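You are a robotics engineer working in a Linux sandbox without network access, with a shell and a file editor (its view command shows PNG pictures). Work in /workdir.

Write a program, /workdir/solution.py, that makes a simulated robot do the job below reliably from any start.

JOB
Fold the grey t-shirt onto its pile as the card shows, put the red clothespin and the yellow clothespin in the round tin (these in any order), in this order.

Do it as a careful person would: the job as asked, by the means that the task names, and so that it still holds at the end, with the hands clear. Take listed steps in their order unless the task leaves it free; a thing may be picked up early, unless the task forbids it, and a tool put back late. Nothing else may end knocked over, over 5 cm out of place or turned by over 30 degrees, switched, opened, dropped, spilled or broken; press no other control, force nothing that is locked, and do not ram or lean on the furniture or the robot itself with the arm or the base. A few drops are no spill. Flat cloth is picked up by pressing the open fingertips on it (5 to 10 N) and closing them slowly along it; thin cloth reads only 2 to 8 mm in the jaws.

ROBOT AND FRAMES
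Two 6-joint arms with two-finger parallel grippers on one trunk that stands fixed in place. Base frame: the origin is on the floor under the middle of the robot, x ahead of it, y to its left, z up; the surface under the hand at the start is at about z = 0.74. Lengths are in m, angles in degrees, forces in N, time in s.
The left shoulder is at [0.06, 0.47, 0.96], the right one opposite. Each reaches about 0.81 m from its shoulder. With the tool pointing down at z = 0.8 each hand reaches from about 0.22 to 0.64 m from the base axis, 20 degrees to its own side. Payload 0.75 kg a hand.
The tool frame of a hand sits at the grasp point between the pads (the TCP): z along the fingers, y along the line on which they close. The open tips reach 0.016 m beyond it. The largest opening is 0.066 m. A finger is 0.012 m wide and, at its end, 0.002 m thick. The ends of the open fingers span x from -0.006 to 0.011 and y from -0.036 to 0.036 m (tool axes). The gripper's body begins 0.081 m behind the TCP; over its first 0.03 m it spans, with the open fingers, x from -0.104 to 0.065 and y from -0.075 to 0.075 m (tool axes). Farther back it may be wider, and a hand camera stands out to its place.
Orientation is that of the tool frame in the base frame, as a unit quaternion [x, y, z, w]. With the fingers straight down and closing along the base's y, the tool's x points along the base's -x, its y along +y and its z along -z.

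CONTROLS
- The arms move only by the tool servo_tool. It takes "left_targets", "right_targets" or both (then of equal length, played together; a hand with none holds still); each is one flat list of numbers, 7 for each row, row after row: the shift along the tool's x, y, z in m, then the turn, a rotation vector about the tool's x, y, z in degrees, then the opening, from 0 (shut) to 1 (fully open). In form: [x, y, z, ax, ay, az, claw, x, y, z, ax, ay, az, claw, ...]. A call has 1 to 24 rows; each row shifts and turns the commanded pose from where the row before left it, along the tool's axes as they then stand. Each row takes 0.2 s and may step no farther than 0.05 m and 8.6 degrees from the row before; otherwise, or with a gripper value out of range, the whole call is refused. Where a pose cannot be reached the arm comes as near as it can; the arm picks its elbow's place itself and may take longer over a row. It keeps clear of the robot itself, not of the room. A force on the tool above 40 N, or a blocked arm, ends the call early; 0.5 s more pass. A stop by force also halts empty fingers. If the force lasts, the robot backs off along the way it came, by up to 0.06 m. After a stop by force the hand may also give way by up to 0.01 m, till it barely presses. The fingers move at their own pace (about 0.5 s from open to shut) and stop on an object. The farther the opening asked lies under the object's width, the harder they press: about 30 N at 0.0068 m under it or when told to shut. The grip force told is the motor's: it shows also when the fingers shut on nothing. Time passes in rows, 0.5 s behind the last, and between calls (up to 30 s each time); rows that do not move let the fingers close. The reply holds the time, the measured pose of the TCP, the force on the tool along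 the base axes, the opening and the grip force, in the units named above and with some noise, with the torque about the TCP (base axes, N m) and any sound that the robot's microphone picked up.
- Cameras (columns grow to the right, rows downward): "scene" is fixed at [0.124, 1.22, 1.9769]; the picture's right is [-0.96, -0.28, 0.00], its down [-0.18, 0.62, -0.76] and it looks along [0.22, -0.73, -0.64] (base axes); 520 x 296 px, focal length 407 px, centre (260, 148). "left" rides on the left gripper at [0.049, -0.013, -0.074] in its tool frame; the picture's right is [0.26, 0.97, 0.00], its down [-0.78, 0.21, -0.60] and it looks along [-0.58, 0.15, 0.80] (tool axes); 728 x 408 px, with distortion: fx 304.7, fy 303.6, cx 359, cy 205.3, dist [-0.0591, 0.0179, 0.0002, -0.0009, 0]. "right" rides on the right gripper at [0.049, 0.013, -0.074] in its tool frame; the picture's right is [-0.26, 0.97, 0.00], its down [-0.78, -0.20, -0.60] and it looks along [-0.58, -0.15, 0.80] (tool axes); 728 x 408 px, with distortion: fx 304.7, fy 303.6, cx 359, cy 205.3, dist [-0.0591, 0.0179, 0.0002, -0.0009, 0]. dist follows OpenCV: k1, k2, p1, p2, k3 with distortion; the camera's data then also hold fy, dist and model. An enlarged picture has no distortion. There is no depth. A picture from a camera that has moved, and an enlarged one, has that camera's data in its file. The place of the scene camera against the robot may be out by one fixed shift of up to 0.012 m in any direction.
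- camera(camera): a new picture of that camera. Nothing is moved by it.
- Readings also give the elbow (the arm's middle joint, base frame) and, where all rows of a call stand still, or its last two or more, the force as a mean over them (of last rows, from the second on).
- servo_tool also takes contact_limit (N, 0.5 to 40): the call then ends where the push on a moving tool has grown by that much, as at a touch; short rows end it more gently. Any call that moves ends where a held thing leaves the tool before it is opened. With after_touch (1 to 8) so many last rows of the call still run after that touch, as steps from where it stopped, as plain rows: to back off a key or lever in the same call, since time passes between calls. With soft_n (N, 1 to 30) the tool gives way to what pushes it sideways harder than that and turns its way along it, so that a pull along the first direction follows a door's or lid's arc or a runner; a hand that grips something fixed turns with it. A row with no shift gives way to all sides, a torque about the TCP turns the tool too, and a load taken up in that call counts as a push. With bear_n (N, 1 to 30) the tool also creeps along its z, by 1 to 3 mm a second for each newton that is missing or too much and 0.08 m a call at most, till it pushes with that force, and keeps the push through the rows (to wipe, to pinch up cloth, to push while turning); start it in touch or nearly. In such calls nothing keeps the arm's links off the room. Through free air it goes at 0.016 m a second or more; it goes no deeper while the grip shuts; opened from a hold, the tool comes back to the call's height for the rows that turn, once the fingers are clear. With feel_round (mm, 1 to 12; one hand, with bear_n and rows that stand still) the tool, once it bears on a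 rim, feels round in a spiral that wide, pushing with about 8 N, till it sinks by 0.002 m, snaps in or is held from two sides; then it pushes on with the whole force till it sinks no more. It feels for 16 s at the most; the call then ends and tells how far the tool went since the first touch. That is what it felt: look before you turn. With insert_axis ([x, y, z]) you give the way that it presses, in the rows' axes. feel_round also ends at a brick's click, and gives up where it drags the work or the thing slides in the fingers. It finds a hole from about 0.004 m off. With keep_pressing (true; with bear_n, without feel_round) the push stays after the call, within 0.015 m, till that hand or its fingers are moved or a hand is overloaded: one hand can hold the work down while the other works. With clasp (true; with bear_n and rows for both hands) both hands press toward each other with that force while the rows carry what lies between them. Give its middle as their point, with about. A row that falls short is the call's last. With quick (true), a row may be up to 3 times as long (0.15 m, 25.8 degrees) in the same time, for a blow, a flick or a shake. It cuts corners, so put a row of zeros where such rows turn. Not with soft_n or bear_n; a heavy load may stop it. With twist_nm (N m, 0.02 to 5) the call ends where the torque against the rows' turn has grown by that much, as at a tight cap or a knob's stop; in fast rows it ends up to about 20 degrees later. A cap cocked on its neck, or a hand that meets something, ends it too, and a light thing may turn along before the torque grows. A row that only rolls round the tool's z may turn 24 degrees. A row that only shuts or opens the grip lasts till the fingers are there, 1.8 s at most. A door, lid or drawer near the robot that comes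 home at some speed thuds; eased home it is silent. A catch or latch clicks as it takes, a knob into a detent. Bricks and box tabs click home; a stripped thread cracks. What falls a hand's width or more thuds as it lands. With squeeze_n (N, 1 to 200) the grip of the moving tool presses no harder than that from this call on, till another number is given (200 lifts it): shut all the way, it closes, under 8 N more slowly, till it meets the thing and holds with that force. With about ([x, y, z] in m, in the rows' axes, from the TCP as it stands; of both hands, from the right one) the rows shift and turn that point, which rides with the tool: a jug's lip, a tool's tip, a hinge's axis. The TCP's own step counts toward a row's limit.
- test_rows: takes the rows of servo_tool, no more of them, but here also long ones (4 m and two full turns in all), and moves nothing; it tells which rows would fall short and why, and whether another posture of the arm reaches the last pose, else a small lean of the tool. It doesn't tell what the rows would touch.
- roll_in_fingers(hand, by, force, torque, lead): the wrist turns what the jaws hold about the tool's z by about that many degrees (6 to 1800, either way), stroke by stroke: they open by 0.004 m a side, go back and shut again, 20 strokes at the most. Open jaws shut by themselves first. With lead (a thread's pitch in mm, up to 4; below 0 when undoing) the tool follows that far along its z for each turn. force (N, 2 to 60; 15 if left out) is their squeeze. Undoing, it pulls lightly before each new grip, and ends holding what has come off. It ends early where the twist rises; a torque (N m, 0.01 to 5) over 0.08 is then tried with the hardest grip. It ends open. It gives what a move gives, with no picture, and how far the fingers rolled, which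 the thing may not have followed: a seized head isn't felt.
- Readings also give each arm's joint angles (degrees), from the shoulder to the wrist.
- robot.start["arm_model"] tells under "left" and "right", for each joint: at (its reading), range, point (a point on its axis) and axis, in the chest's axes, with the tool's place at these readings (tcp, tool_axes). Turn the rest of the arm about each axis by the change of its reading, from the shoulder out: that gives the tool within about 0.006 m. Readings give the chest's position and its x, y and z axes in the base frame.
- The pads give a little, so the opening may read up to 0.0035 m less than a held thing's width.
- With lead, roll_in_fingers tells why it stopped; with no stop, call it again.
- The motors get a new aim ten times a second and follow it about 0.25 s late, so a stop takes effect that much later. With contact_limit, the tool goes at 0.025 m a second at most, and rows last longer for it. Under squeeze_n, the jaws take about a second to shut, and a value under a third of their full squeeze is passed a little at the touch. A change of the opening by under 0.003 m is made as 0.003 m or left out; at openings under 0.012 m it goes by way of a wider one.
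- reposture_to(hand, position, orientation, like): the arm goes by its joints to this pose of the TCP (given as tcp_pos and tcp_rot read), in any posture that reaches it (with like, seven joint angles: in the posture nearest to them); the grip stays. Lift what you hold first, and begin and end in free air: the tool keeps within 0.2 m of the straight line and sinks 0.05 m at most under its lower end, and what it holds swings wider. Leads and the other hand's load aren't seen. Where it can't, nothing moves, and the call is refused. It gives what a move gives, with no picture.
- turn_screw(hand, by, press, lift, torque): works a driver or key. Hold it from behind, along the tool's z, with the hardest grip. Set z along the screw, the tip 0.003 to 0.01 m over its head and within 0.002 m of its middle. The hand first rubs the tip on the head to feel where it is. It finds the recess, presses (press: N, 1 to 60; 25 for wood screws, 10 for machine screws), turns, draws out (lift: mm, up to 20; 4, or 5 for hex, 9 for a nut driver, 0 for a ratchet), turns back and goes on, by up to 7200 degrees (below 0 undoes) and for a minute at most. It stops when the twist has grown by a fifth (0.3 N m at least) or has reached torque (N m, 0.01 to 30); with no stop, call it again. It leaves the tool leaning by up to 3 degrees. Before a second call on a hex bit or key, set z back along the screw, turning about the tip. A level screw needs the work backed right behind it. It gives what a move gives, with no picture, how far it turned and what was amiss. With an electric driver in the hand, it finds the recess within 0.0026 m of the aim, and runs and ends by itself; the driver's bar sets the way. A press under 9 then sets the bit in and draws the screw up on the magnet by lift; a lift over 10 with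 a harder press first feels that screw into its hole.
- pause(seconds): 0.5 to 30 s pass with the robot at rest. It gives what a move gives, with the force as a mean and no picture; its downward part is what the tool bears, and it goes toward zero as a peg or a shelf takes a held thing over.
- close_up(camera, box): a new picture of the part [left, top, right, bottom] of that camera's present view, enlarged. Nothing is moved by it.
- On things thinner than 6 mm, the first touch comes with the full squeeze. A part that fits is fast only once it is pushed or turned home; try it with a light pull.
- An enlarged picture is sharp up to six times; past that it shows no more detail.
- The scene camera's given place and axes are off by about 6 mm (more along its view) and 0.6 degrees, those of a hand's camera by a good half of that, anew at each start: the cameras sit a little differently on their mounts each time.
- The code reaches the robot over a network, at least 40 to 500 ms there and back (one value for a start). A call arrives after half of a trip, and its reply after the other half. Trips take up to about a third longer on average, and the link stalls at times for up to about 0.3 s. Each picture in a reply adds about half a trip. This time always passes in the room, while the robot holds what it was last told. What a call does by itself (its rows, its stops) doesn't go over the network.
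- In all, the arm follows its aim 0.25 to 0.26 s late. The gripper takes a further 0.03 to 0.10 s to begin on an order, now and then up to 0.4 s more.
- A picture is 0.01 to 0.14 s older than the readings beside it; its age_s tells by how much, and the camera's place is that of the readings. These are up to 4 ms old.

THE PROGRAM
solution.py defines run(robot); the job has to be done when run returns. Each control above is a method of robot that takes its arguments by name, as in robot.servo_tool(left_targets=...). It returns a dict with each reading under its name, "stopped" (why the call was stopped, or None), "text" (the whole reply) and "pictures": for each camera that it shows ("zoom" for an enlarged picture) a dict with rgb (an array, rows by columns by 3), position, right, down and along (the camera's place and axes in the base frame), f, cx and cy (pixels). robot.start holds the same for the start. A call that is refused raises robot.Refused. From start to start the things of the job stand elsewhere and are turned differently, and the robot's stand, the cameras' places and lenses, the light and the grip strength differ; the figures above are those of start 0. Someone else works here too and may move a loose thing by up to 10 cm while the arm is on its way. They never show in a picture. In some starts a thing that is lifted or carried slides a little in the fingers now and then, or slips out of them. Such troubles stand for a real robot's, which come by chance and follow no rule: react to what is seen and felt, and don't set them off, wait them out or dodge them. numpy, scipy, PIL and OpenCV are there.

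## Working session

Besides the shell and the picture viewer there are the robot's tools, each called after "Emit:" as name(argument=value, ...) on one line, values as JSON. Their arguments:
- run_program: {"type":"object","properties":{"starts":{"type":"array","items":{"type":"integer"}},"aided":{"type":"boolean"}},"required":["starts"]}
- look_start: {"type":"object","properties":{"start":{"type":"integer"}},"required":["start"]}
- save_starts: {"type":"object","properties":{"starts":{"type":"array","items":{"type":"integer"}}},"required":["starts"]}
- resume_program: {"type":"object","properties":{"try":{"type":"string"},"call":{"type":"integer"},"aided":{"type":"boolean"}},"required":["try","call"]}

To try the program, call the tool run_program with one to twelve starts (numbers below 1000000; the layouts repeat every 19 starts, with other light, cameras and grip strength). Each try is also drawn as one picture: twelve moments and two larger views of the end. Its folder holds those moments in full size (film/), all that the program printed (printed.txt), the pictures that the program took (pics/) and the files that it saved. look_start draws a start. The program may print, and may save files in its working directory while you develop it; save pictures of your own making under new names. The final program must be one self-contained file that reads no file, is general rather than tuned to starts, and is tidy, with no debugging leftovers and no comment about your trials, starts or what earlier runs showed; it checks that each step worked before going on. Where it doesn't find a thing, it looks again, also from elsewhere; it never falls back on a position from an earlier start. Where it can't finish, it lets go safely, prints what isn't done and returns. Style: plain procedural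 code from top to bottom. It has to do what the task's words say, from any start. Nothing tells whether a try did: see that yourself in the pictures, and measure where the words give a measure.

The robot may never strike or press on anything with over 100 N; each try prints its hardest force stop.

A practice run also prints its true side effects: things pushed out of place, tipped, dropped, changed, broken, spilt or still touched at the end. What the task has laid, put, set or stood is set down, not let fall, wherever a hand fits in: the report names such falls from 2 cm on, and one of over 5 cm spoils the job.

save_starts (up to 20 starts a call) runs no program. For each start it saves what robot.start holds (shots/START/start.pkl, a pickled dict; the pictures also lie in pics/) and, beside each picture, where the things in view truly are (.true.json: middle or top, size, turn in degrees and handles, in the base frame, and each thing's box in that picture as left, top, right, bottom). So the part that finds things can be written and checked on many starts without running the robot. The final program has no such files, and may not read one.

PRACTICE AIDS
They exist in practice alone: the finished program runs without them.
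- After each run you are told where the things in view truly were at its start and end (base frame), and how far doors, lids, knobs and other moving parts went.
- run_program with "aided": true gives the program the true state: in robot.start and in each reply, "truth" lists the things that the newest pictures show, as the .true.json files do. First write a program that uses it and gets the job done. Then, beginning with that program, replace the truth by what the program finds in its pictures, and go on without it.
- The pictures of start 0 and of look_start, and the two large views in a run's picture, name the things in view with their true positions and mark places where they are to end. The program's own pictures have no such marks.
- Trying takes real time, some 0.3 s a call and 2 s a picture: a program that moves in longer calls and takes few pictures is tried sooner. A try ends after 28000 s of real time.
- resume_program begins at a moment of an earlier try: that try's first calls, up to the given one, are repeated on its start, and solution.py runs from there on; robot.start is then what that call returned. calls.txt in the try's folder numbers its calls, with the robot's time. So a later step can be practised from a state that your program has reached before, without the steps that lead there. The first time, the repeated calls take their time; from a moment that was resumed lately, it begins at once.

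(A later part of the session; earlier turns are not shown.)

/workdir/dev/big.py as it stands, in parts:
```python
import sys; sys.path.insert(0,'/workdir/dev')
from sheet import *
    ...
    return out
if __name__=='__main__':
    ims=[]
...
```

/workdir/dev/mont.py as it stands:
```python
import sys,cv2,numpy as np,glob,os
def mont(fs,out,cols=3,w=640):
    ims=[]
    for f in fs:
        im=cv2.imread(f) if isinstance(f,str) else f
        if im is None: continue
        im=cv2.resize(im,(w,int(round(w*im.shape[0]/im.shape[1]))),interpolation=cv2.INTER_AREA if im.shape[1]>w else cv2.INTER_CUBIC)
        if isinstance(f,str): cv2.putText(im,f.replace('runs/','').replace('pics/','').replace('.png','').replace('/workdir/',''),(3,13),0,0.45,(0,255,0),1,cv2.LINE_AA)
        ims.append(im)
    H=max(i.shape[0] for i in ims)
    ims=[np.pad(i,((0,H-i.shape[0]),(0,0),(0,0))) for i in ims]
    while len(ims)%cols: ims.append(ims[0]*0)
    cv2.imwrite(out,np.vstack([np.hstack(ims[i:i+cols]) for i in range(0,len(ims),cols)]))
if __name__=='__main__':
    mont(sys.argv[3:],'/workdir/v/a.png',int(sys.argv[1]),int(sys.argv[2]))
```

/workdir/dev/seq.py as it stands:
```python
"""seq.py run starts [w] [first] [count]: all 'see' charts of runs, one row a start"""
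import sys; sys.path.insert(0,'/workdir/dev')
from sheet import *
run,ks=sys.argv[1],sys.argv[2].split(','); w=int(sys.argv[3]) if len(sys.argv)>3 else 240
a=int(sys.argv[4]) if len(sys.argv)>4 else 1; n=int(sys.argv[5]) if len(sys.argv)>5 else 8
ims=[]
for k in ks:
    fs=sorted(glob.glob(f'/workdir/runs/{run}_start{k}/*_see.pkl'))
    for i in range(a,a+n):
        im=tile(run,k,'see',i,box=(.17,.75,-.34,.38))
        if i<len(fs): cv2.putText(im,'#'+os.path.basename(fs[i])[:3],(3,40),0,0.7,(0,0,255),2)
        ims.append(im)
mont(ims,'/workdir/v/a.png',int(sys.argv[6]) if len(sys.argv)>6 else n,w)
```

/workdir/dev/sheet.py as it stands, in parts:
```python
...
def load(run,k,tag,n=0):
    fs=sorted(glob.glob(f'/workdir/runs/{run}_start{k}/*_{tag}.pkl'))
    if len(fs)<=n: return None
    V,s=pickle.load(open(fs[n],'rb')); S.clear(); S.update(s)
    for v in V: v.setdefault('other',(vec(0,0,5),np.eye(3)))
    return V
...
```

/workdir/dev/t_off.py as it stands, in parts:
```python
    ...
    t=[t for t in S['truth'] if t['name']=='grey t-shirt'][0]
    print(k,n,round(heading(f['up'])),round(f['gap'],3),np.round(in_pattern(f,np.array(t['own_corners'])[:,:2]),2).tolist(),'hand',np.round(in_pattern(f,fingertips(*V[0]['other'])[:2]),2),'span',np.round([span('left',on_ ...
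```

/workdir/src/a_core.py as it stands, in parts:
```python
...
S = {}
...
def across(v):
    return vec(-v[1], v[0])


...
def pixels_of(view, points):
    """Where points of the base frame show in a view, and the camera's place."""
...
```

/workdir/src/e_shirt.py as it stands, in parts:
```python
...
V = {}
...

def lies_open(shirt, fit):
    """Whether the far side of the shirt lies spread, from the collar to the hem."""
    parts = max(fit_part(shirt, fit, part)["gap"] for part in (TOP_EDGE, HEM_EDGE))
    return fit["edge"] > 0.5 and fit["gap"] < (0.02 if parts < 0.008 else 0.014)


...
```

```bash
cd /workdir && grep -E "^#" /tmp/fake_start4/notes.txt | cut -c1-220 | sed -n 8,40p
```

```text
#85 t=143 real=5 < bring True
#85 t=143 real=5 < clear_work_area {'tin': (array([ 0.39, -0.47]), 0.0), 'red': (array([ 0.58, -0.54]), -101.91001573650996), 'yellow': (array([ 0.71, -0.4 ]), 7.414960928297091)}
#85 t=143 real=5 > fold_shirt
#86 t=146 real=5 > box_of
#86 t=146 real=5 < box_of L 0.235 W 0.239 F 0.66
#86 t=146 real=5 fit 90 [0.7  0.37] gap 0.0446 edge 0.83 print 0.0
#86 t=146 real=5 > open_out
#86 t=146 real=5 > take_from_heap
#88 t=155 real=5 pinch (0.6, 6.0, 0.0) real 0 [('right', array([ 0.5363, -0.2073]), 165, 'lean', 0, 'op', 0.008, 0.0, 'tips', array([ 0.5363, -0.2073,  0.77  ]))]
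#94 t=175 real=5 pinch (0.6, 6.0, 0.0) real 0 [('left', array([0.4586, 0.0298]), -28, 'lean', 6, 'op', 0.008, 0.1, 'tips', array([0.4586, 0.0298, 0.77  ]))]
#94 t=175 real=5 < take_from_heap True
#94 t=175 real=5 > take_tail
#99 t=194 real=5 pinch (0.6, 6.0, 0.0) real 0 [('right', array([0.4017, 0.0119]), 176, 'lean', 3, 'op', 0.008, 0.0, 'tips', array([0.4017, 0.0119, 0.77  ]))]
#99 t=194 real=5 < take_tail 0.4486342439892278
#101 t=200 real=5 lay (0.4486342439892278, (0.24, 0.31), np.float64(-0.06899999999999903)) True apart 0.449 [(0.008, [-0.6, -1.2, -0.7]), (0.008, [-0.3, -0.7, -0.9])]
#103 t=208 real=5 > far_corner
#103 t=208 real=5 fit 129 [ 0.4207 -0.2627] gap 0.0024 edge 0.4 print 0.0855
#103 t=208 real=5 fit 60 [ 0.129  -0.3552] gap 0.0121 edge 0.4 print 0.0855
#103 t=208 real=5 fit -51 [0.0873 0.0547] gap 0.0215 edge 0.4 print 0.0855
#103 t=208 real=5 < far_corner ('hem', np.float64(0.0037322435454462035))
#105 t=215 real=5 pinch (0.6, 6.0, 0.0) real 0 [('right', array([ 0.5361, -0.146 ]), 85, 'lean', 0, 'op', 0.008, 0.0, 'tips', array([ 0.5361, -0.146 ,  0.77  ]))]
#107 t=223 real=5 lay (0.4142260374289592, (0.27, 0.385), np.float64(-0.028999999999999027)) True apart 0.414 [(0.008, [-0.6, -1.2, -0.7]), (0.008, [-0.3, -0.7, -0.9])]
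#108 t=225 real=5 < open_out None
#110 t=233 real=5 > box_of
#110 t=233 real=5 < box_of L 0.498 W 0.376 F 0.78
#110 t=233 real=5 fit 96 [ 0.432  -0.2367] gap 0.0018 edge 0.93 print 0.146
#110 t=233 real=5 > turn_over, face up True
#113 t=243 real=5 pinch (0.6, 6.0, 0.0) real 0 [('left', array([0.5049, 0.1968]), 7, 'lean', 0, 'op', 0.008, 0.1, 'tips', array([0.5049, 0.1968, 0.77  ])), ('right', array([ 0.5337, -0.2088]), -173, 'lean', 0, 'op', 0.00
#115 t=251 real=5 lay (0.42849231235043056, (0.27, 0.385), 0.038) True apart 0.428 [(0.008, [-0.6, -1.2, -0.7]), (0.008, [-0.3, -0.7, -0.9])]
#115 t=251 real=5 release at [array([0.285 , 0.2522, 0.755 ]), array([ 0.285 , -0.1762,  0.755 ])] [0.008, 0.008]
#116 t=253 real=5 < turn_over None
#118 t=259 real=5 > box_of
#118 t=259 real=5 < box_of L 0.474 W 0.374 F 0.77
```

Emit:
run_program(starts=[0,1,2,3,4,5,8,10,11,12,14,17], aided=true)

```text
start 0: the program ran to its end; ended at 374 s after 158 calls; force stops 0; side effects: wt tee is still touched; picture: runs/016_start0/film.png
truly, at the start (base frame, m): grey t-shirt middle [0.518, -0.031, 0.766], its own corners (two of the hem, then the upper outer ends) [[0.459, -0.032, 0.746], [0.501, 0.002, 0.742], [0.515, -0.066, 0.741], [0.571, 0.105, 0.747]], the middle of its top edge [0.57, -0.011, 0.742], 20% lying open; red clothespin middle [0.389, 0.09, 0.745], turned 71.0 degrees; tin top [0.56, 0.301, 0.744], turned -118.0 degrees; yellow clothespin middle [0.484, 0.137, 0.745], turned -85.0 degrees; round tin middle [0.56, 0.301, 0.765], turned -118.0 degrees
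truly, at the end (base frame, m): grey t-shirt middle [0.37, -0.012, 0.756], its own corners (two of the hem, then the upper outer ends) [[0.408, 0.041, 0.778], [0.371, 0.055, 0.782], [0.406, 0.012, 0.747], [0.362, -0.002, 0.755]], the middle of its top edge [0.381, 0.104, 0.742], 24% lying open; red clothespin middle [0.303, 0.48, 0.745], turned 70.0 degrees; tin top [0.609, 0.468, 0.744], turned -121.0 degrees; yellow clothespin middle [0.411, 0.468, 0.745], turned -84.0 degrees; folded grey t-shirt middle [0.415, -0.487, 0.75], turned -97.0 degrees; folded grey t-shirt middle [0.418, -0.486, 0.771], turned -95.0 degrees
[(0.016, 0.5), 0, 0.08, 0.04]
EXC

start 1: the program ran to its end; ended at 513 s after 263 calls; force stops 0; side effects: none; picture: runs/016_start1/film.png
truly, at the start (base frame, m): grey t-shirt middle [0.507, -0.268, 0.766], its own corners (two of the hem, then the upper outer ends) [[0.451, -0.288, 0.746], [0.48, -0.243, 0.742], [0.515, -0.303, 0.741], [0.515, -0.123, 0.747]], the middle of its top edge [0.55, -0.233, 0.742], 21% lying open; red clothespin middle [0.358, 0.089, 0.745], turned -84.0 degrees; tin top [0.548, 0.172, 0.744], turned -76.0 degrees; yellow clothespin middle [0.259, 0.157, 0.745], turned 145.0 degrees; round tin middle [0.548, 0.172, 0.765], turned -76.0 degrees
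truly, at the end (base frame, m): grey t-shirt middle [0.409, -0.665, 0.794], its own corners (two of the hem, then the upper outer ends) [[0.496, -0.601, 0.785], [0.54, -0.735, 0.78], [0.432, -0.602, 0.802], [0.422, -0.698, 0.788]], the middle of its top edge [0.499, -0.627, 0.783], 29% lying open; red clothespin middle [0.545, 0.176, 0.749], turned -98.0 degrees; tin top [0.545, 0.175, 0.744], turned -85.0 degrees; yellow clothespin middle [0.548, 0.179, 0.76], turned 15.0 degrees; round tin middle [0.545, 0.175, 0.765], turned -85.0 degrees; folded grey t-shirt middle [0.409, -0.667, 0.771], turned -77.0 degrees; folded grey t-shirt middle [0.408, -0.657, 0.75], turned -79.0 degrees; mug middle [0.83, 0.29, 0.787], turned -90.0 degrees
[(0.008, 2.5), 0, 0.08, 0.04]

start 2: the program ran to its end; ended at 593 s after 287 calls; force stops 0; side effects: none; picture: runs/016_start2/film.png
truly, at the start (base frame, m): grey t-shirt middle [0.495, -0.274, 0.766], its own corners (two of the hem, then the upper outer ends) [[0.436, -0.276, 0.746], [0.477, -0.242, 0.742], [0.492, -0.309, 0.741], [0.547, -0.138, 0.747]], the middle of its top edge [0.547, -0.253, 0.742], 21% lying open; red clothespin middle [0.245, 0.158, 0.745], turned -81.0 degrees; tin top [0.387, 0.241, 0.744], turned -25.0 degrees; yellow clothespin middle [0.369, -0.013, 0.745], turned 39.0 degrees; round tin middle [0.387, 0.241, 0.765], turned -25.0 degrees
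truly, at the end (base frame, m): grey t-shirt middle [0.463, -0.675, 0.794], its own corners (two of the hem, then the upper outer ends) [[0.522, -0.592, 0.784], [0.583, -0.712, 0.783], [0.515, -0.615, 0.797], [0.5, -0.698, 0.786]], the middle of its top edge [0.575, -0.608, 0.767], 30% lying open; red clothespin middle [0.398, 0.24, 0.749], turned -158.0 degrees; tin top [0.392, 0.237, 0.744], turned -28.0 degrees; yellow clothespin middle [0.393, 0.238, 0.76], turned 25.0 degrees; round tin middle [0.392, 0.237, 0.765], turned -28.0 degrees; folded grey t-shirt middle [0.466, -0.678, 0.771], turned -66.0 degrees; folded grey t-shirt middle [0.463, -0.674, 0.75], turned -69.0 degrees
[(0.016, 0.5), -25, 0.08, 0.04]

start 3: the program ran to its end; ended at 418 s after 190 calls; force stops 0; side effects: none; picture: runs/016_start3/film.png
truly, at the start (base frame, m): grey t-shirt middle [0.562, -0.346, 0.766], its own corners (two of the hem, then the upper outer ends) [[0.503, -0.352, 0.746], [0.542, -0.315, 0.742], [0.562, -0.381, 0.741], [0.604, -0.206, 0.747]], the middle of its top edge [0.612, -0.321, 0.742], 20% lying open; red clothespin middle [0.37, -0.082, 0.745], turned 146.0 degrees; tin top [0.524, -0.007, 0.744], turned -113.0 degrees; yellow clothespin middle [0.512, 0.132, 0.745], turned 173.0 degrees; round tin middle [0.524, -0.007, 0.765], turned -113.0 degrees
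truly, at the end (base frame, m): grey t-shirt middle [0.421, -0.601, 0.796], its own corners (two of the hem, then the upper outer ends) [[0.475, -0.519, 0.788], [0.552, -0.655, 0.798], [0.428, -0.536, 0.801], [0.44, -0.594, 0.786]], the middle of its top edge [0.541, -0.546, 0.774], 29% lying open; tin top [0.316, -0.389, 0.744], turned -108.0 degrees; yellow clothespin middle [0.643, 0.156, 0.745], turned -99.0 degrees; folded grey t-shirt middle [0.433, -0.616, 0.771], turned -65.0 degrees; folded grey t-shirt middle [0.43, -0.613, 0.75], turned -68.0 degrees; folding card middle [0.751, -0.717, 0.873], turned -89.0 degrees; round tin middle [0.316, -0.389, 0.765], turned -108.0 degrees
[(0.008, 2.5), -25, 0.08, 0.04]
EXC

start 4: the program ran to its end; ended at 455 s after 187 calls; force stops 1, the hardest at 40 N; side effects: none; picture: runs/016_start4/film.png
truly, at the start (base frame, m): grey t-shirt middle [0.553, -0.329, 0.766], its own corners (two of the hem, then the upper outer ends) [[0.497, -0.352, 0.746], [0.524, -0.305, 0.742], [0.562, -0.363, 0.741], [0.552, -0.183, 0.747]], the middle of its top edge [0.593, -0.291, 0.742], 20% lying open; red clothespin middle [0.349, 0.113, 0.745], turned 78.0 degrees; tin top [0.525, 0.018, 0.744], turned -124.0 degrees; yellow clothespin middle [0.42, -0.115, 0.745], turned -172.0 degrees; round tin middle [0.525, 0.018, 0.765], turned -124.0 degrees
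truly, at the end (base frame, m): grey t-shirt middle [0.386, 0.005, 0.753], its own corners (two of the hem, then the upper outer ends) [[0.432, 0.051, 0.785], [0.358, 0.064, 0.782], [0.433, 0.04, 0.745], [0.347, 0.015, 0.752]], the middle of its top edge [0.406, 0.125, 0.742], 27% lying open; red clothespin middle [0.589, -0.539, 0.745], turned 78.0 degrees; tin top [0.399, -0.47, 0.744], turned -122.0 degrees; yellow clothespin middle [0.726, -0.395, 0.745], turned 173.0 degrees
[(0.016, 0.5), 0, 0.08, 0.02]
EXC

start 5: the program ran to its end; ended at 656 s after 297 calls; force stops 0; side effects: none; picture: runs/016_start5/film.png
truly, at the start (base frame, m): grey t-shirt middle [0.393, -0.339, 0.766], its own corners (two of the hem, then the upper outer ends) [[0.349, -0.379, 0.746], [0.358, -0.326, 0.742], [0.414, -0.367, 0.741], [0.342, -0.202, 0.747]], the middle of its top edge [0.418, -0.289, 0.742], 20% lying open; red clothespin middle [0.3, 0.171, 0.745], turned -67.0 degrees; tin top [0.541, 0.054, 0.744], turned -85.0 degrees; yellow clothespin middle [0.284, 0.062, 0.745], turned 93.0 degrees; round tin middle [0.541, 0.054, 0.765], turned -85.0 degrees; folded grey t-shirt middle [0.435, -0.629, 0.771], turned -100.0 degrees; folded grey t-shirt middle [0.433, -0.632, 0.75], turned -102.0 degrees
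truly, at the end (base frame, m): grey t-shirt middle [0.423, -0.614, 0.796], its own corners (two of the hem, then the upper outer ends) [[0.52, -0.564, 0.783], [0.507, -0.665, 0.789], [0.47, -0.576, 0.804], [0.434, -0.659, 0.797]], the middle of its top edge [0.551, -0.63, 0.783], 27% lying open; red clothespin middle [0.547, 0.065, 0.749], turned -49.0 degrees; tin top [0.545, 0.062, 0.744], turned -73.0 degrees; yellow clothespin middle [0.552, 0.057, 0.76], turned 125.0 degrees; round tin middle [0.545, 0.062, 0.765], turned -73.0 degrees; folded grey t-shirt middle [0.435, -0.629, 0.771], turned -100.0 degrees; folded grey t-shirt middle [0.433, -0.632, 0.75], turned -102.0 degrees; mug middle [0.83, 0.19, 0.787], turned -90.0 degrees
[(0.008, 2.5), 0, 0.08, 0.02]

start 8: the program ran to its end; ended at 549 s after 272 calls; force stops 0; side effects: none; picture: runs/016_start8/film.png
truly, at the start (base frame, m): grey t-shirt middle [0.418, -0.226, 0.766], its own corners (two of the hem, then the upper outer ends) [[0.362, -0.248, 0.746], [0.389, -0.202, 0.742], [0.427, -0.26, 0.741], [0.418, -0.08, 0.747]], the middle of its top edge [0.458, -0.189, 0.742], 20% lying open; red clothespin middle [0.341, 0.11, 0.745], turned 111.0 degrees; tin top [0.547, 0.176, 0.744], turned 56.0 degrees; yellow clothespin middle [0.283, 0.031, 0.745], turned 107.0 degrees; round tin middle [0.547, 0.176, 0.765], turned 56.0 degrees
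truly, at the end (base frame, m): grey t-shirt middle [0.393, -0.564, 0.797], its own corners (two of the hem, then the upper outer ends) [[0.46, -0.524, 0.785], [0.462, -0.607, 0.783], [0.423, -0.526, 0.809], [0.403, -0.614, 0.794]], the middle of its top edge [0.499, -0.536, 0.783], 24% lying open; red clothespin middle [0.552, 0.176, 0.749], turned 102.0 degrees; tin top [0.551, 0.175, 0.744], turned 57.0 degrees; yellow clothespin middle [0.554, 0.179, 0.76], turned 107.0 degrees; round tin middle [0.551, 0.175, 0.765], turned 57.0 degrees; folded grey t-shirt middle [0.395, -0.558, 0.771], turned -88.0 degrees; folded grey t-shirt middle [0.392, -0.554, 0.75], turned -90.0 degrees; mug middle [0.83, 0.29, 0.787], turned -90.0 degrees
[(0.016, 0.5), -25, 0.08, 0.02]

start 10: the program ran to its end; ended at 442 s after 182 calls; force stops 0; side effects: wt tee is still touched; picture: runs/016_start10/film.png
truly, at the start (base frame, m): grey t-shirt middle [0.441, -0.359, 0.766], its own corners (two of the hem, then the upper outer ends) [[0.382, -0.37, 0.746], [0.418, -0.329, 0.742], [0.444, -0.394, 0.741], [0.47, -0.216, 0.747]], the middle of its top edge [0.488, -0.33, 0.742], 20% lying open; red clothespin middle [0.387, -0.061, 0.745], turned -148.0 degrees; tin top [0.518, 0.034, 0.744], turned -67.0 degrees; yellow clothespin middle [0.267, 0.029, 0.745], turned 36.0 degrees; round tin middle [0.518, 0.034, 0.765], turned -67.0 degrees
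truly, at the end (base frame, m): grey t-shirt middle [0.434, -0.7, 0.822], its own corners (two of the hem, then the upper outer ends) [[0.479, -0.638, 0.783], [0.502, -0.71, 0.783], [0.451, -0.665, 0.816], [0.44, -0.721, 0.788]], the middle of its top edge [0.506, -0.68, 0.79], 15% lying open; red clothespin middle [0.614, -0.384, 0.745], turned -148.0 degrees; tin top [0.28, -0.473, 0.744], turned -60.0 degrees; yellow clothespin middle [0.546, -0.494, 0.745], turned 36.0 degrees; folded grey t-shirt middle [0.425, -0.727, 0.771], turned -59.0 degrees; folded grey t-shirt middle [0.421, -0.725, 0.75], turned -61.0 degrees; round tin middle [0.28, -0.473, 0.765], turned -60.0 degrees; folding card middle [0.786, -0.669, 0.873], turned -83.0 degrees
[(0.008, 2.5), -25, 0.08, 0.02]
EXC

start 11: the program ran to its end; ended at 421 s after 174 calls; force stops 0; side effects: none; picture: runs/016_start11/film.png
truly, at the start (base frame, m): grey t-shirt middle [0.633, -0.266, 0.766], its own corners (two of the hem, then the upper outer ends) [[0.584, -0.3, 0.746], [0.6, -0.249, 0.742], [0.65, -0.297, 0.741], [0.602, -0.123, 0.747]], the middle of its top edge [0.665, -0.22, 0.742], 20% lying open; red clothespin middle [0.403, 0.067, 0.745], turned 99.0 degrees; yellow clothespin middle [0.305, 0.034, 0.745], turned -60.0 degrees; folded grey t-shirt middle [0.492, -0.518, 0.771], turned -72.0 degrees; folded grey t-shirt middle [0.49, -0.509, 0.75], turned -75.0 degrees; round tin middle [0.675, 0.164, 0.765], turned -56.0 degrees
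truly, at the end (base frame, m): grey t-shirt middle [0.396, 0.01, 0.753], its own corners (two of the hem, then the upper outer ends) [[0.466, 0.11, 0.768], [0.36, 0.094, 0.773], [0.442, 0.037, 0.747], [0.396, 0.059, 0.759]], the middle of its top edge [0.414, 0.134, 0.742], 27% lying open; red clothespin middle [0.337, -0.352, 0.745], turned 87.0 degrees; tin top [0.739, 0.326, 0.744], turned -58.0 degrees; yellow clothespin middle [0.329, -0.74, 0.745], turned -60.0 degrees; round tin middle [0.739, 0.326, 0.765], turned -58.0 degrees
[(0.016, 0.5), 0, 0.06, 0.03]
EXC

start 12: the program ran to its end; ended at 347 s after 148 calls; force stops 0; side effects: wt tee is still touched; picture: runs/016_start12/film.png
truly, at the start (base frame, m): grey t-shirt middle [0.509, -0.125, 0.766], its own corners (two of the hem, then the upper outer ends) [[0.449, -0.123, 0.746], [0.493, -0.091, 0.742], [0.504, -0.16, 0.741], [0.569, 0.008, 0.747]], the middle of its top edge [0.561, -0.108, 0.742], 20% lying open; red clothespin middle [0.337, 0.134, 0.745], turned -138.0 degrees; tin top [0.53, 0.222, 0.744], turned -105.0 degrees; yellow clothespin middle [0.326, 0.21, 0.745], turned -6.0 degrees; round tin middle [0.53, 0.222, 0.765], turned -105.0 degrees
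truly, at the end (base frame, m): grey t-shirt middle [0.393, 0.236, 0.828], its own corners (two of the hem, then the upper outer ends) [[0.385, 0.314, 0.75], [0.438, 0.059, 0.747], [0.338, 0.075, 0.747], [0.431, 0.311, 0.977]], the middle of its top edge [0.443, 0.277, 0.855], 23% lying open; red clothespin middle [0.304, 0.442, 0.745], turned -138.0 degrees; tin top [0.657, 0.432, 0.744], turned -99.0 degrees; yellow clothespin middle [0.411, 0.441, 0.745], turned -6.0 degrees; round tin middle [0.657, 0.432, 0.765], turned -99.0 degrees
[(0.008, 2.5), 0, 0.06, 0.03]
EXC

start 14: the program ran to its end; ended at 359 s after 147 calls; force stops 0; side effects: wt tee is still touched; picture: runs/016_start14/film.png
truly, at the start (base frame, m): grey t-shirt middle [0.493, -0.238, 0.766], its own corners (two of the hem, then the upper outer ends) [[0.441, -0.265, 0.746], [0.463, -0.216, 0.742], [0.506, -0.27, 0.741], [0.479, -0.092, 0.747]], the middle of its top edge [0.53, -0.196, 0.742], 20% lying open; red clothespin middle [0.516, -0.043, 0.745], turned -165.0 degrees; tin top [0.666, 0.17, 0.744], turned -109.0 degrees; yellow clothespin middle [0.482, 0.118, 0.745], turned 2.0 degrees; folded grey t-shirt middle [0.464, -0.576, 0.771], turned -84.0 degrees; folded grey t-shirt middle [0.465, -0.569, 0.75], turned -87.0 degrees; round tin middle [0.666, 0.17, 0.765], turned -109.0 degrees
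truly, at the end (base frame, m): grey t-shirt middle [0.372, 0.217, 0.811], its own corners (two of the hem, then the upper outer ends) [[0.405, -0.001, 0.742], [0.404, 0.168, 0.75], [0.431, 0.316, 1.031], [0.306, 0.076, 0.741]], the middle of its top edge [0.407, 0.307, 0.792], 25% lying open; red clothespin middle [0.607, -0.358, 0.745], turned -180.0 degrees; tin top [0.744, 0.33, 0.744], turned -112.0 degrees; yellow clothespin middle [0.648, 0.349, 0.745], turned 3.0 degrees; round tin middle [0.744, 0.33, 0.765], turned -112.0 degrees
[(0.016, 0.5), -25, 0.06, 0.03]
EXC

start 17: the program ran to its end; ended at 434 s after 182 calls; force stops 1, the hardest at 45 N; side effects: wt tee is still touched; picture: runs/016_start17/film.png
truly, at the start (base frame, m): grey t-shirt middle [0.563, -0.229, 0.766], its own corners (two of the hem, then the upper outer ends) [[0.52, -0.27, 0.746], [0.528, -0.217, 0.742], [0.584, -0.257, 0.741], [0.509, -0.093, 0.747]], the middle of its top edge [0.587, -0.179, 0.742], 20% lying open; red clothespin middle [0.32, 0.215, 0.745], turned 141.0 degrees; tin top [0.497, 0.018, 0.744], turned 15.0 degrees; yellow clothespin middle [0.349, -0.084, 0.745], turned 28.0 degrees; round tin middle [0.497, 0.018, 0.765], turned 15.0 degrees
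truly, at the end (base frame, m): grey t-shirt middle [0.719, 0.091, 1.035], its own corners (two of the hem, then the upper outer ends) [[0.704, -0.134, 0.957], [0.718, -0.141, 1.155], [0.761, 0.235, 1.02], [0.661, 0.168, 0.823]], the middle of its top edge [0.733, 0.298, 1.058], 17% lying open; red clothespin middle [0.483, -0.393, 0.745], turned 140.0 degrees; tin top [0.3, -0.388, 0.744], turned 18.0 degrees; yellow clothespin middle [0.58, -0.416, 0.745], turned 27.0 degrees; mug middle [0.88, 0.24, 0.787], turned -90.0 degrees
[(0.008, 2.5), -25, 0.06, 0.03]
EXC
```

```bash
cd /workdir; cat > dev/flow.py <<'EOF'
import sys,re
run=sys.argv[1]
for k in sys.argv[2].split(','):
    out=[]
    for l in open(f'/workdir/runs/{run}_start{k}/notes.txt'):
        m=re.match(r'#(\d+) t=\d+ real=(\d+) (.*)',l)
        if not m: continue
        n,r,t=m.groups()
        if t.startswith('> ') and t.split()[1].strip(',') in('take_from_heap','take_corner','turn_over','fold_far_side','fold_hem','put_on_pile'): out.append(f"{t.split()[1].strip(',').replace('take_','').replace('fold_','')}@{r}")
        elif t.startswith('< far_corner'): out.append(re.search(r"\((None|'[a-z ]+')",t)[1])
        elif t.startswith('STOP'): out.append(f'STOP#{n}')
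        elif t.startswith('wipe '): out.append('w')
        elif t.startswith('< fold_shirt'): out.append(f'done@{r}')
        elif t.startswith('pinch') and "'op', 0.0," in t: out.append('miss')
        elif 'Traceback' in t: out.append('EXC')
    print(k,' '.join(out),'end',r)
EOF
python dev/flow.py 016 0,1,2,3,4,5,8,10,11,12,14,17; grep -h STOP runs/016_start*/notes.txt | cut -c1-250; for k in 0 1 2 3 4 5 8 10 11 12 14 17; do echo -n "$k: "; grep -E "pinch.*'left'" runs/016_start$k/notes.txt | sed -E "s/.*'left', array\(([^)]*)\), (-?[0-9]+).*/\1 \2/" | head -2 | tr '\n' ';'; echo; done;  python dev/seq.py 016 0,1,2,3,4,5,8,10,11,12,14,17 250 4 2 6
```

```text
0 from_heap@227 'hem' corner@1787 'other sleeve' turn_over@2779 far_side@3009 hem@3222 put_on_pile@3488 EXC end 3577
1 from_heap@286 'hem' turn_over@1717 far_side@1871 hem@2017 put_on_pile@2248 w w w w w w done@2893 end 3072
2 from_heap@368 'hem' turn_over@1663 STOP#124 far_side@1908 hem@2162 put_on_pile@2468 w w w w w w w done@3124 end 3364
3 from_heap@282 'hem' turn_over@1777 turn_over@1988 STOP#126 turn_over@2200 far_side@2379 hem@2632 put_on_pile@2861 w EXC end 3532
4 STOP#51 from_heap@355 STOP#80 'hem' corner@1670 STOP#117 'other sleeve' turn_over@2467 turn_over@2731 STOP#160 far_side@2951 hem@3119 STOP#183 EXC end 3544
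5 from_heap@341 'other sleeve' turn_over@1562 turn_over@1799 far_side@1972 hem@2144 put_on_pile@2405 w w w w w done@3054 end 3372
8 from_heap@311 STOP#82 'hem' turn_over@1742 far_side@1915 hem@2078 STOP#130 put_on_pile@2263 w w w w w w w done@3091 end 3336
10 from_heap@342 'hem' corner@1716 'other sleeve' turn_over@2454 STOP#146 far_side@2755 hem@2887 put_on_pile@3118 STOP#177 EXC end 3512
11 from_heap@265 STOP#78 STOP#86 'other sleeve' STOP#98 corner@1759 'other sleeve' turn_over@2645 turn_over@2912 STOP#149 far_side@3103 hem@3237 EXC end 3509
12 from_heap@261 STOP#84 'other sleeve' corner@2000 None 'own sleeve' EXC end 3518
14 from_heap@269 'hem' corner@1836 from_heap@2166 None EXC end 3506
17 from_heap@351 'hem' corner@1758 'other sleeve' STOP#143 turn_over@2737 turn_over@3044 STOP#167 turn_over@3305 EXC end 3538
#146 t=350 real=2546 STOP servo_tool stopped in row 9 (right hand): the held thing left the tool; the commanded pose is now the measured one t: 350.2 left_tcp_pos: [0.4889, 0.2334, 0.7578] left_tcp_rot: [0.77, 0.637, 0.003, -0.013] left_force: [-5.3,
#177 t=429 real=3205 STOP servo_tool stopped in row 8 (right hand): the held thing left the tool; the commanded pose is now the measured one t: 428.6 left_tcp_pos: [0.2275, 0.2341, 1.3564] left_tcp_rot: [-0.295, 0.88, -0.335, -0.165] left_force: [-0.
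#78 t=155 real=719 STOP servo_tool stopped in row 9 (left hand): the held thing left the tool; the commanded pose is now the measured one t: 154.8 left_tcp_pos: [0.4476, 0.0669, 0.7608] left_tcp_rot: [0.816, 0.577, -0.03, 0.021] left_force: [-3.4, 3.
#86 t=175 real=1126 STOP servo_tool stopped in row 9 (right hand): the held thing left the tool; the commanded pose is now the measured one t: 175.3 left_tcp_pos: [0.3891, 0.305, 1.056] left_tcp_rot: [0.911, 0.411, -0.036, 0.019] left_force: [0.8, -0
#98 t=207 real=1507 STOP servo_tool stopped in row 8 (right hand): the held thing left the tool; the commanded pose is now the measured one t: 207.4 left_tcp_pos: [0.5246, 0.003, 0.765] left_tcp_rot: [0.462, 0.854, -0.136, 0.197] left_force: [7.9, -7
#149 t=359 real=2962 STOP servo_tool stopped in row 9 (left hand): the held thing left the tool; the commanded pose is now the measured one t: 359.2 left_tcp_pos: [0.5171, 0.2585, 0.7601] left_tcp_rot: [0.718, 0.695, -0.026, 0.025] left_force: [-6.9,
#84 t=161 real=1212 STOP servo_tool stopped in row 6 (right hand): the held thing left the tool; the commanded pose is now the measured one t: 161.3 left_tcp_pos: [0.4003, 0.3098, 1.0536] left_tcp_rot: [0.892, 0.452, -0.007, 0.003] left_force: [0.7, 
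#143 t=318 real=2388 STOP servo_tool stopped in row 9 (right hand): the force on the tool passed its limit at 45 N (the readings are from after the stop); the commanded pose is now the measured one t: 317.5 left_tcp_pos: [0.5963, 0.0506, 0.7615] left
#167 t=388 real=3100 STOP servo_tool stopped in row 9 (left hand): the held thing left the tool; the commanded pose is now the measured one t: 388.4 left_tcp_pos: [0.4959, 0.2545, 0.7595] left_tcp_rot: [0.698, 0.715, -0.02, 0.038] left_force: [-2.3, 
#124 t=264 real=1715 STOP servo_tool stopped in row 9 (right hand): the held thing left the tool; the commanded pose is now the measured one t: 264.4 left_tcp_pos: [0.4886, 0.2579, 0.7591] left_tcp_rot: [0.643, 0.765, -0.006, 0.019] left_force: [-0.3
#126 t=272 real=2062 STOP servo_tool stopped in row 9 (right hand): the held thing left the tool; the commanded pose is now the measured one t: 271.6 left_tcp_pos: [0.4712, 0.2576, 0.7583] left_tcp_rot: [0.706, 0.708, 0.001, 0.017] left_force: [-2.1,
#51 t=94 real=247 STOP servo_tool stopped in row 6 (right hand): the force on the tool passed its limit at 40 N (the readings are from after the stop); the commanded pose is now the measured one t: 93.7 left_tcp_pos: [0.2954, 0.4215, 1.05] left_tcp_r
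#80 t=157 real=469 STOP servo_tool stopped in row 9 (right hand): the held thing left the tool; the commanded pose is now the measured one t: 157.4 left_tcp_pos: [0.2365, 0.2294, 1.3692] left_tcp_rot: [-0.292, 0.864, -0.369, -0.178] left_force: [-0.9
#117 t=259 real=1707 STOP servo_tool stopped in row 6 (left hand): the held thing left the tool; the commanded pose is now the measured one t: 259.3 left_tcp_pos: [0.3098, 0.1464, 0.7612] left_tcp_rot: [0.795, 0.607, -0.007, 0.021] left_force: [2.2, 
#160 t=377 real=2794 STOP servo_tool stopped in row 9 (right hand): the held thing left the tool; the commanded pose is now the measured one t: 377.2 left_tcp_pos: [0.4876, 0.1673, 0.7588] left_tcp_rot: [0.753, 0.657, -0.006, 0.017] left_force: [3.6,
#183 t=437 real=3232 STOP servo_tool stopped in row 8 (right hand): the held thing left the tool; the commanded pose is now the measured one t: 436.6 left_tcp_pos: [0.3186, -0.1642, 0.764] left_tcp_rot: [0.52, 0.804, -0.134, 0.255] left_force: [3.0, 
#82 t=158 real=626 STOP servo_tool stopped in row 6 (left hand): the held thing left the tool; the commanded pose is now the measured one t: 157.9 left_tcp_pos: [0.4261, 0.0428, 0.7561] left_tcp_rot: [0.941, 0.338, 0.029, -0.009] left_force: [8.1, -9
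#130 t=292 real=2120 STOP servo_tool stopped in row 9 (left hand): the held thing left the tool; the commanded pose is now the measured one t: 291.9 left_tcp_pos: [0.3098, -0.133, 0.7572] left_tcp_rot: [0.438, 0.868, -0.077, 0.22] left_force: [-2.4, 
0: [0.5537, 0.0886] 12;[0.448 , 0.2235] 141;
1: [0.4321, 0.0414] -38;[0.4818, 0.2587] 9;
2: [0.4318, 0.0437] -40;[0.4894, 0.2622] 9;
3: [0.4402, 0.0521] -29;[0.4868, 0.2654] 7;
4: [0.4388, 0.0509] -35;[0.3072, 0.1485] -12;
5: [0.4238, 0.0326] 117;[0.5686, 0.0179] 38;
8: [0.4278, 0.0356] -49;[0.5266, 0.2588] 1;
10: [0.4237, 0.0358] 130;[0.6209, 0.1239] 66;
11: [0.4523, 0.0651] -21;[ 0.5274, -0.0023] 31;
12: [0.44  , 0.0681] -30;[ 0.5029, -0.0351] 59;
14: [0.4325, 0.0432] -37;[0.6128, 0.1263] 79;
17: [0.4414, 0.0554] -25;[0.6152, 0.1458] 80;
```

View /workdir/v/a.png

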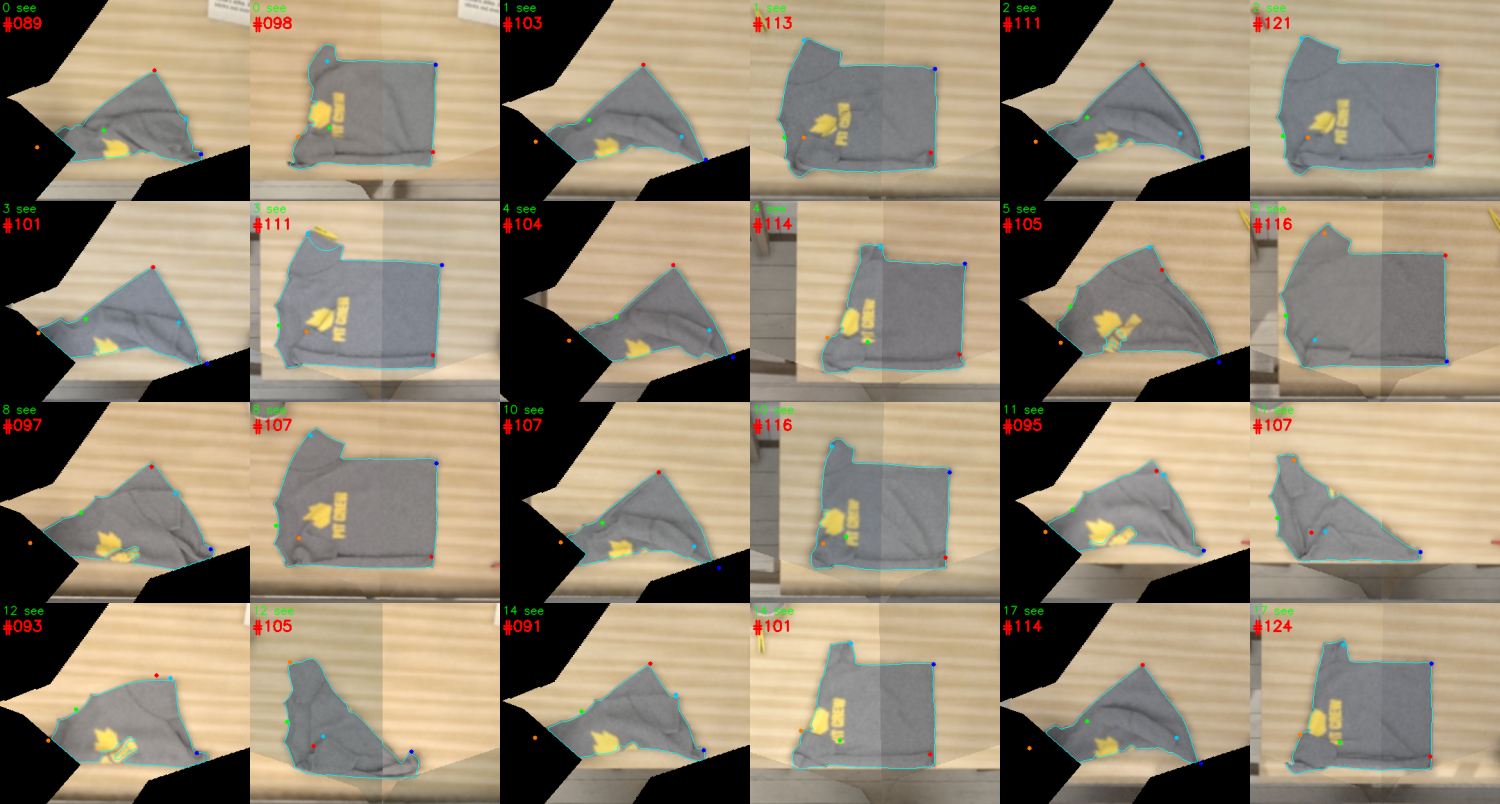

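```bash
cd /workdir && cat > dev/wipes.py <<'EOF'
"""wipes.py run starts [cols] : pile charts in the pile's axes, with the next wipe drawn"""
import sys; sys.path.insert(0,'/workdir/dev')
from big import *
def pile_tile(V,res=0.0016,half=0.15,z=None):
    c,m=S['pile']['collar'],S['pile']['middle']; st=np.arange(half,-half,-res)
    xy=m+st[:,None,None]*c+st[None,:,None]*across(c); P=np.dstack([xy,np.full(xy.shape[:2],z or .8)])
    v=V[0]; im=cv2.remap(v['picture']['rgb'],pixels_of(v,P)[0],None,cv2.INTER_CUBIC); im=(255*(im/255)**.7).astype(np.uint8)[...,::-1].copy()
    px=lambda s,a:(int((half-s)/res),int((half-a)/res))
    cv2.rectangle(im,px(.1075,.122),px(-.1075,-.122),(0,160,0),1)
    t=[t for t in S.get('truth',[]) if t['name']=='grey t-shirt']
    if t:
        t=t[0]
        for p,col in zip(t['own_corners']+[t['neck']],[(255,0,0),(0,0,255),(0,200,255),(255,120,0),(0,255,0)]): d=p[:2]-m; cv2.circle(im,px(d@across(c),d@c),2,col[::-1],-1)
        cv2.putText(im,'%.0f %.2f'%((t['top_z']-.781)*1000,t['lies_open']),(3,im.shape[0]-4),0,.45,(0,0,255),1,cv2.LINE_AA)
    return im,px
if __name__=='__main__':
    run=sys.argv[1]; cols=int(sys.argv[3]) if len(sys.argv)>3 else 8; ims=[]
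    for k in sys.argv[2].split(','):
        notes=open(f'/workdir/runs/{run}_start{k}/notes.txt').read()
        W=[(int(m[1]),[float(x) for x in m[2].split()]) for m in re.finditer(r'#(\d+) .* wipe \[(.*?)\]',notes)]
        nums=[int(os.path.basename(f)[:3]) for f in sorted(glob.glob(f'/workdir/runs/{run}_start{k}/*_pile.pkl'))]; row=[]
        for n,a in enumerate(nums[:cols]):
            im,px=pile_tile(load(run,k,'pile',n),res=0.3*cols/1500)
            for c,w in W:
                if a<c<(nums+[9999])[n+1]: cv2.arrowedLine(im,px(*w[:2]),px(*w[2:]),(255,0,255),1,tipLength=.25)
            cv2.putText(im,k,(3,14),0,.5,(0,0,255),1); row.append(im)
        if row: ims+=row+[row[0]*0]*(cols-len(row))
    mont(ims,'/workdir/v/a.png',cols,ims[0].shape[1])
EOF
python dev/wipes.py 016 1,2,3,5,8 8
```

```text
(no output)
```

View /workdir/v/a.png

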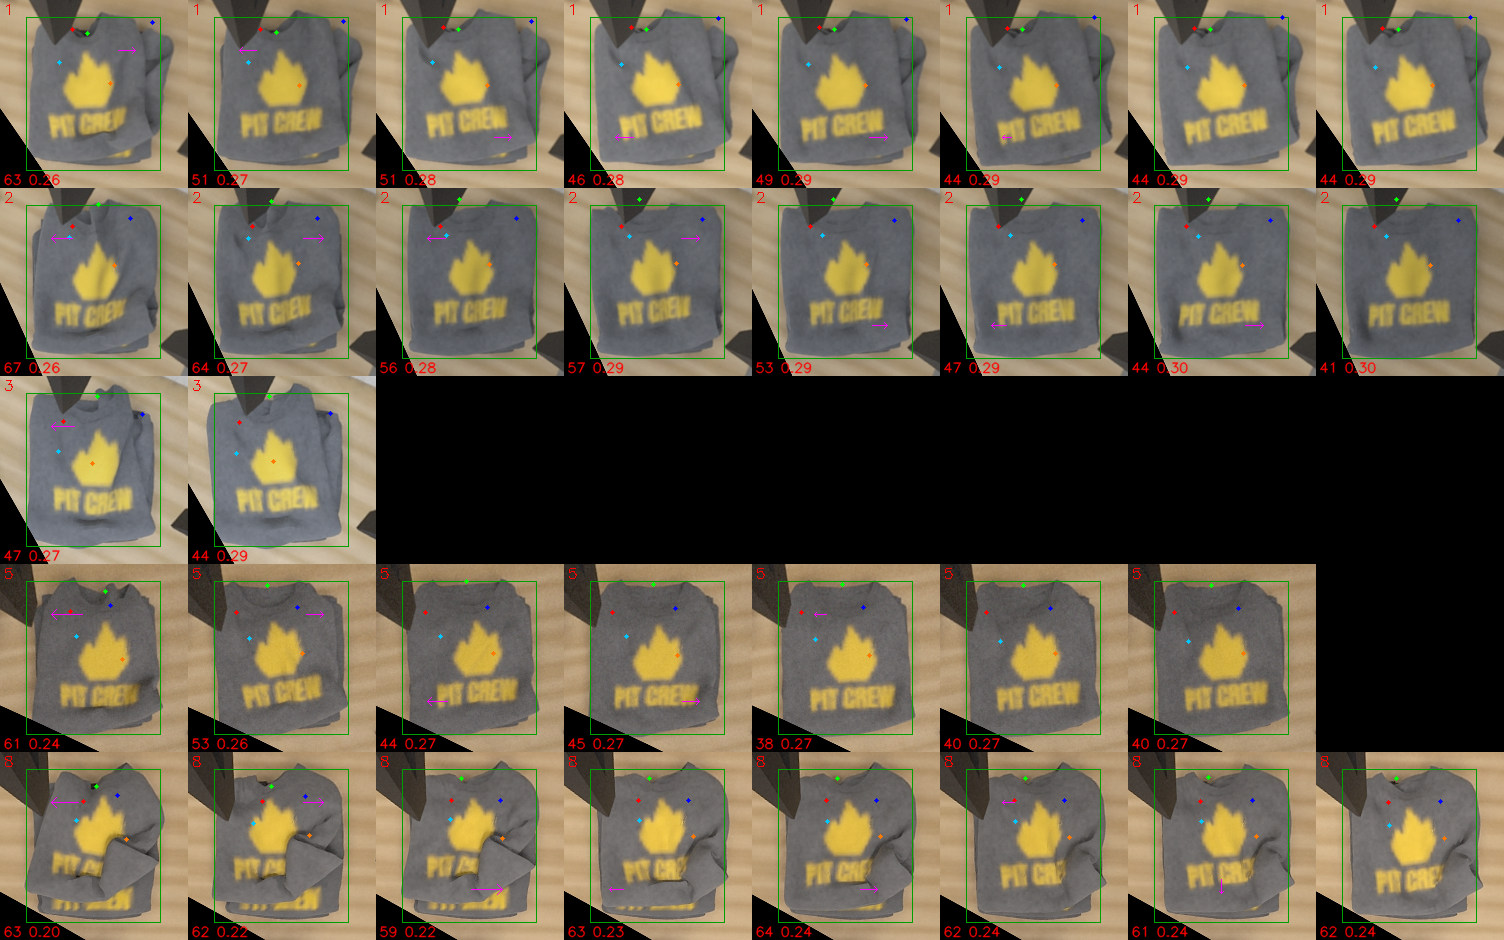

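```bash
cd /workdir && fs=""; for k in 1 2 3 5 8 10; do n=$(grep "> put_on_pile" runs/016_start$k/notes.txt | sed -E 's/#([0-9]+).*/\1/'); f=$(ls runs/016_start$k/*.jpg | awk -F/ -v n=$n '{split($3,a,"_"); if (a[1]+0>n) print}' | head -3); c=$(echo "$f" | wc -l); fs="$fs $f"; for i in $(seq $c 2); do fs="$fs $(echo "$f" | tail -1)"; done; grep -A3 "> put_on_pile" runs/016_start$k/notes.txt | grep -E "pinch|release" | cut -c1-220;  grep -B4 "> put_on_pile" runs/016_start$k/notes.txt | grep "< box_of"; done; python dev/mont.py 6 260 $fs
```

```text
#145 t=326 real=2336 pinch (1.0, 6.0, 0.003) real 88 [('right', array([ 0.3658, -0.0684]), 86, 'lean', 2, 'op', 0.007, 29.8, 'tips', array([ 0.3609, -0.0734,  0.7598]))]
#150 t=336 real=2567 release at [array([ 0.3586, -0.6687,  0.854 ])] [0.0065]
#143 t=317 real=2248 < box_of L 0.232 W 0.214 F 0.91
#154 t=356 real=2591 pinch (1.0, 6.0, 0.003) real 123 [('right', array([ 0.3674, -0.0735]), 87, 'lean', 1, 'op', 0.0065, 18.3, 'tips', array([ 0.3629, -0.0785,  0.7607]))]
#159 t=368 real=2818 release at [array([ 0.4132, -0.6944,  0.8484])] [0.0061]
#152 t=347 real=2468 < box_of L 0.243 W 0.210 F 0.93
#168 t=381 real=3042 pinch (1.0, 6.0, 0.003) real 182 [('right', array([ 0.3733, -0.0801]), 88, 'lean', 1, 'op', 0.007, 10.4, 'tips', array([ 0.368 , -0.0857,  0.7602]))]
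#173 t=392 real=3391 release at [array([ 0.3824, -0.6299,  0.8513])] [0.0065]
#166 t=367 real=2860 < box_of L 0.246 W 0.214 F 0.94
#162 t=391 real=2552 pinch (1.0, 6.0, 0.003) real 147 [('right', array([ 0.3665, -0.0698]), 86, 'lean', 2, 'op', 0.0082, 23.9, 'tips', array([ 0.3625, -0.0759,  0.7577]))]
#167 t=403 real=2773 release at [array([ 0.3908, -0.6097,  0.8536])] [0.008]
#160 t=381 real=2405 < box_of L 0.237 W 0.218 F 0.92
#140 t=319 real=2432 pinch (1.0, 6.0, 0.003) real 170 [('right', array([ 0.3803, -0.0607]), 88, 'lean', 1, 'op', 0.007, 20.7, 'tips', array([ 0.3749, -0.0649,  0.7596]))]
#145 t=330 real=2690 release at [array([ 0.3538, -0.5557,  0.8552])] [0.0067]
#138 t=306 real=2262 < box_of L 0.223 W 0.222 F 0.90
#178 t=430 real=3248 pinch (1.0, 6.0, 0.003) real 130 [('right', array([ 0.363 , -0.0639]), 87, 'lean', 2, 'op', 0.007, 21.8, 'tips', array([ 0.3624, -0.0638,  0.7633]))]
#175 t=420 real=3118 < box_of L 0.232 W 0.213 F 0.92
```

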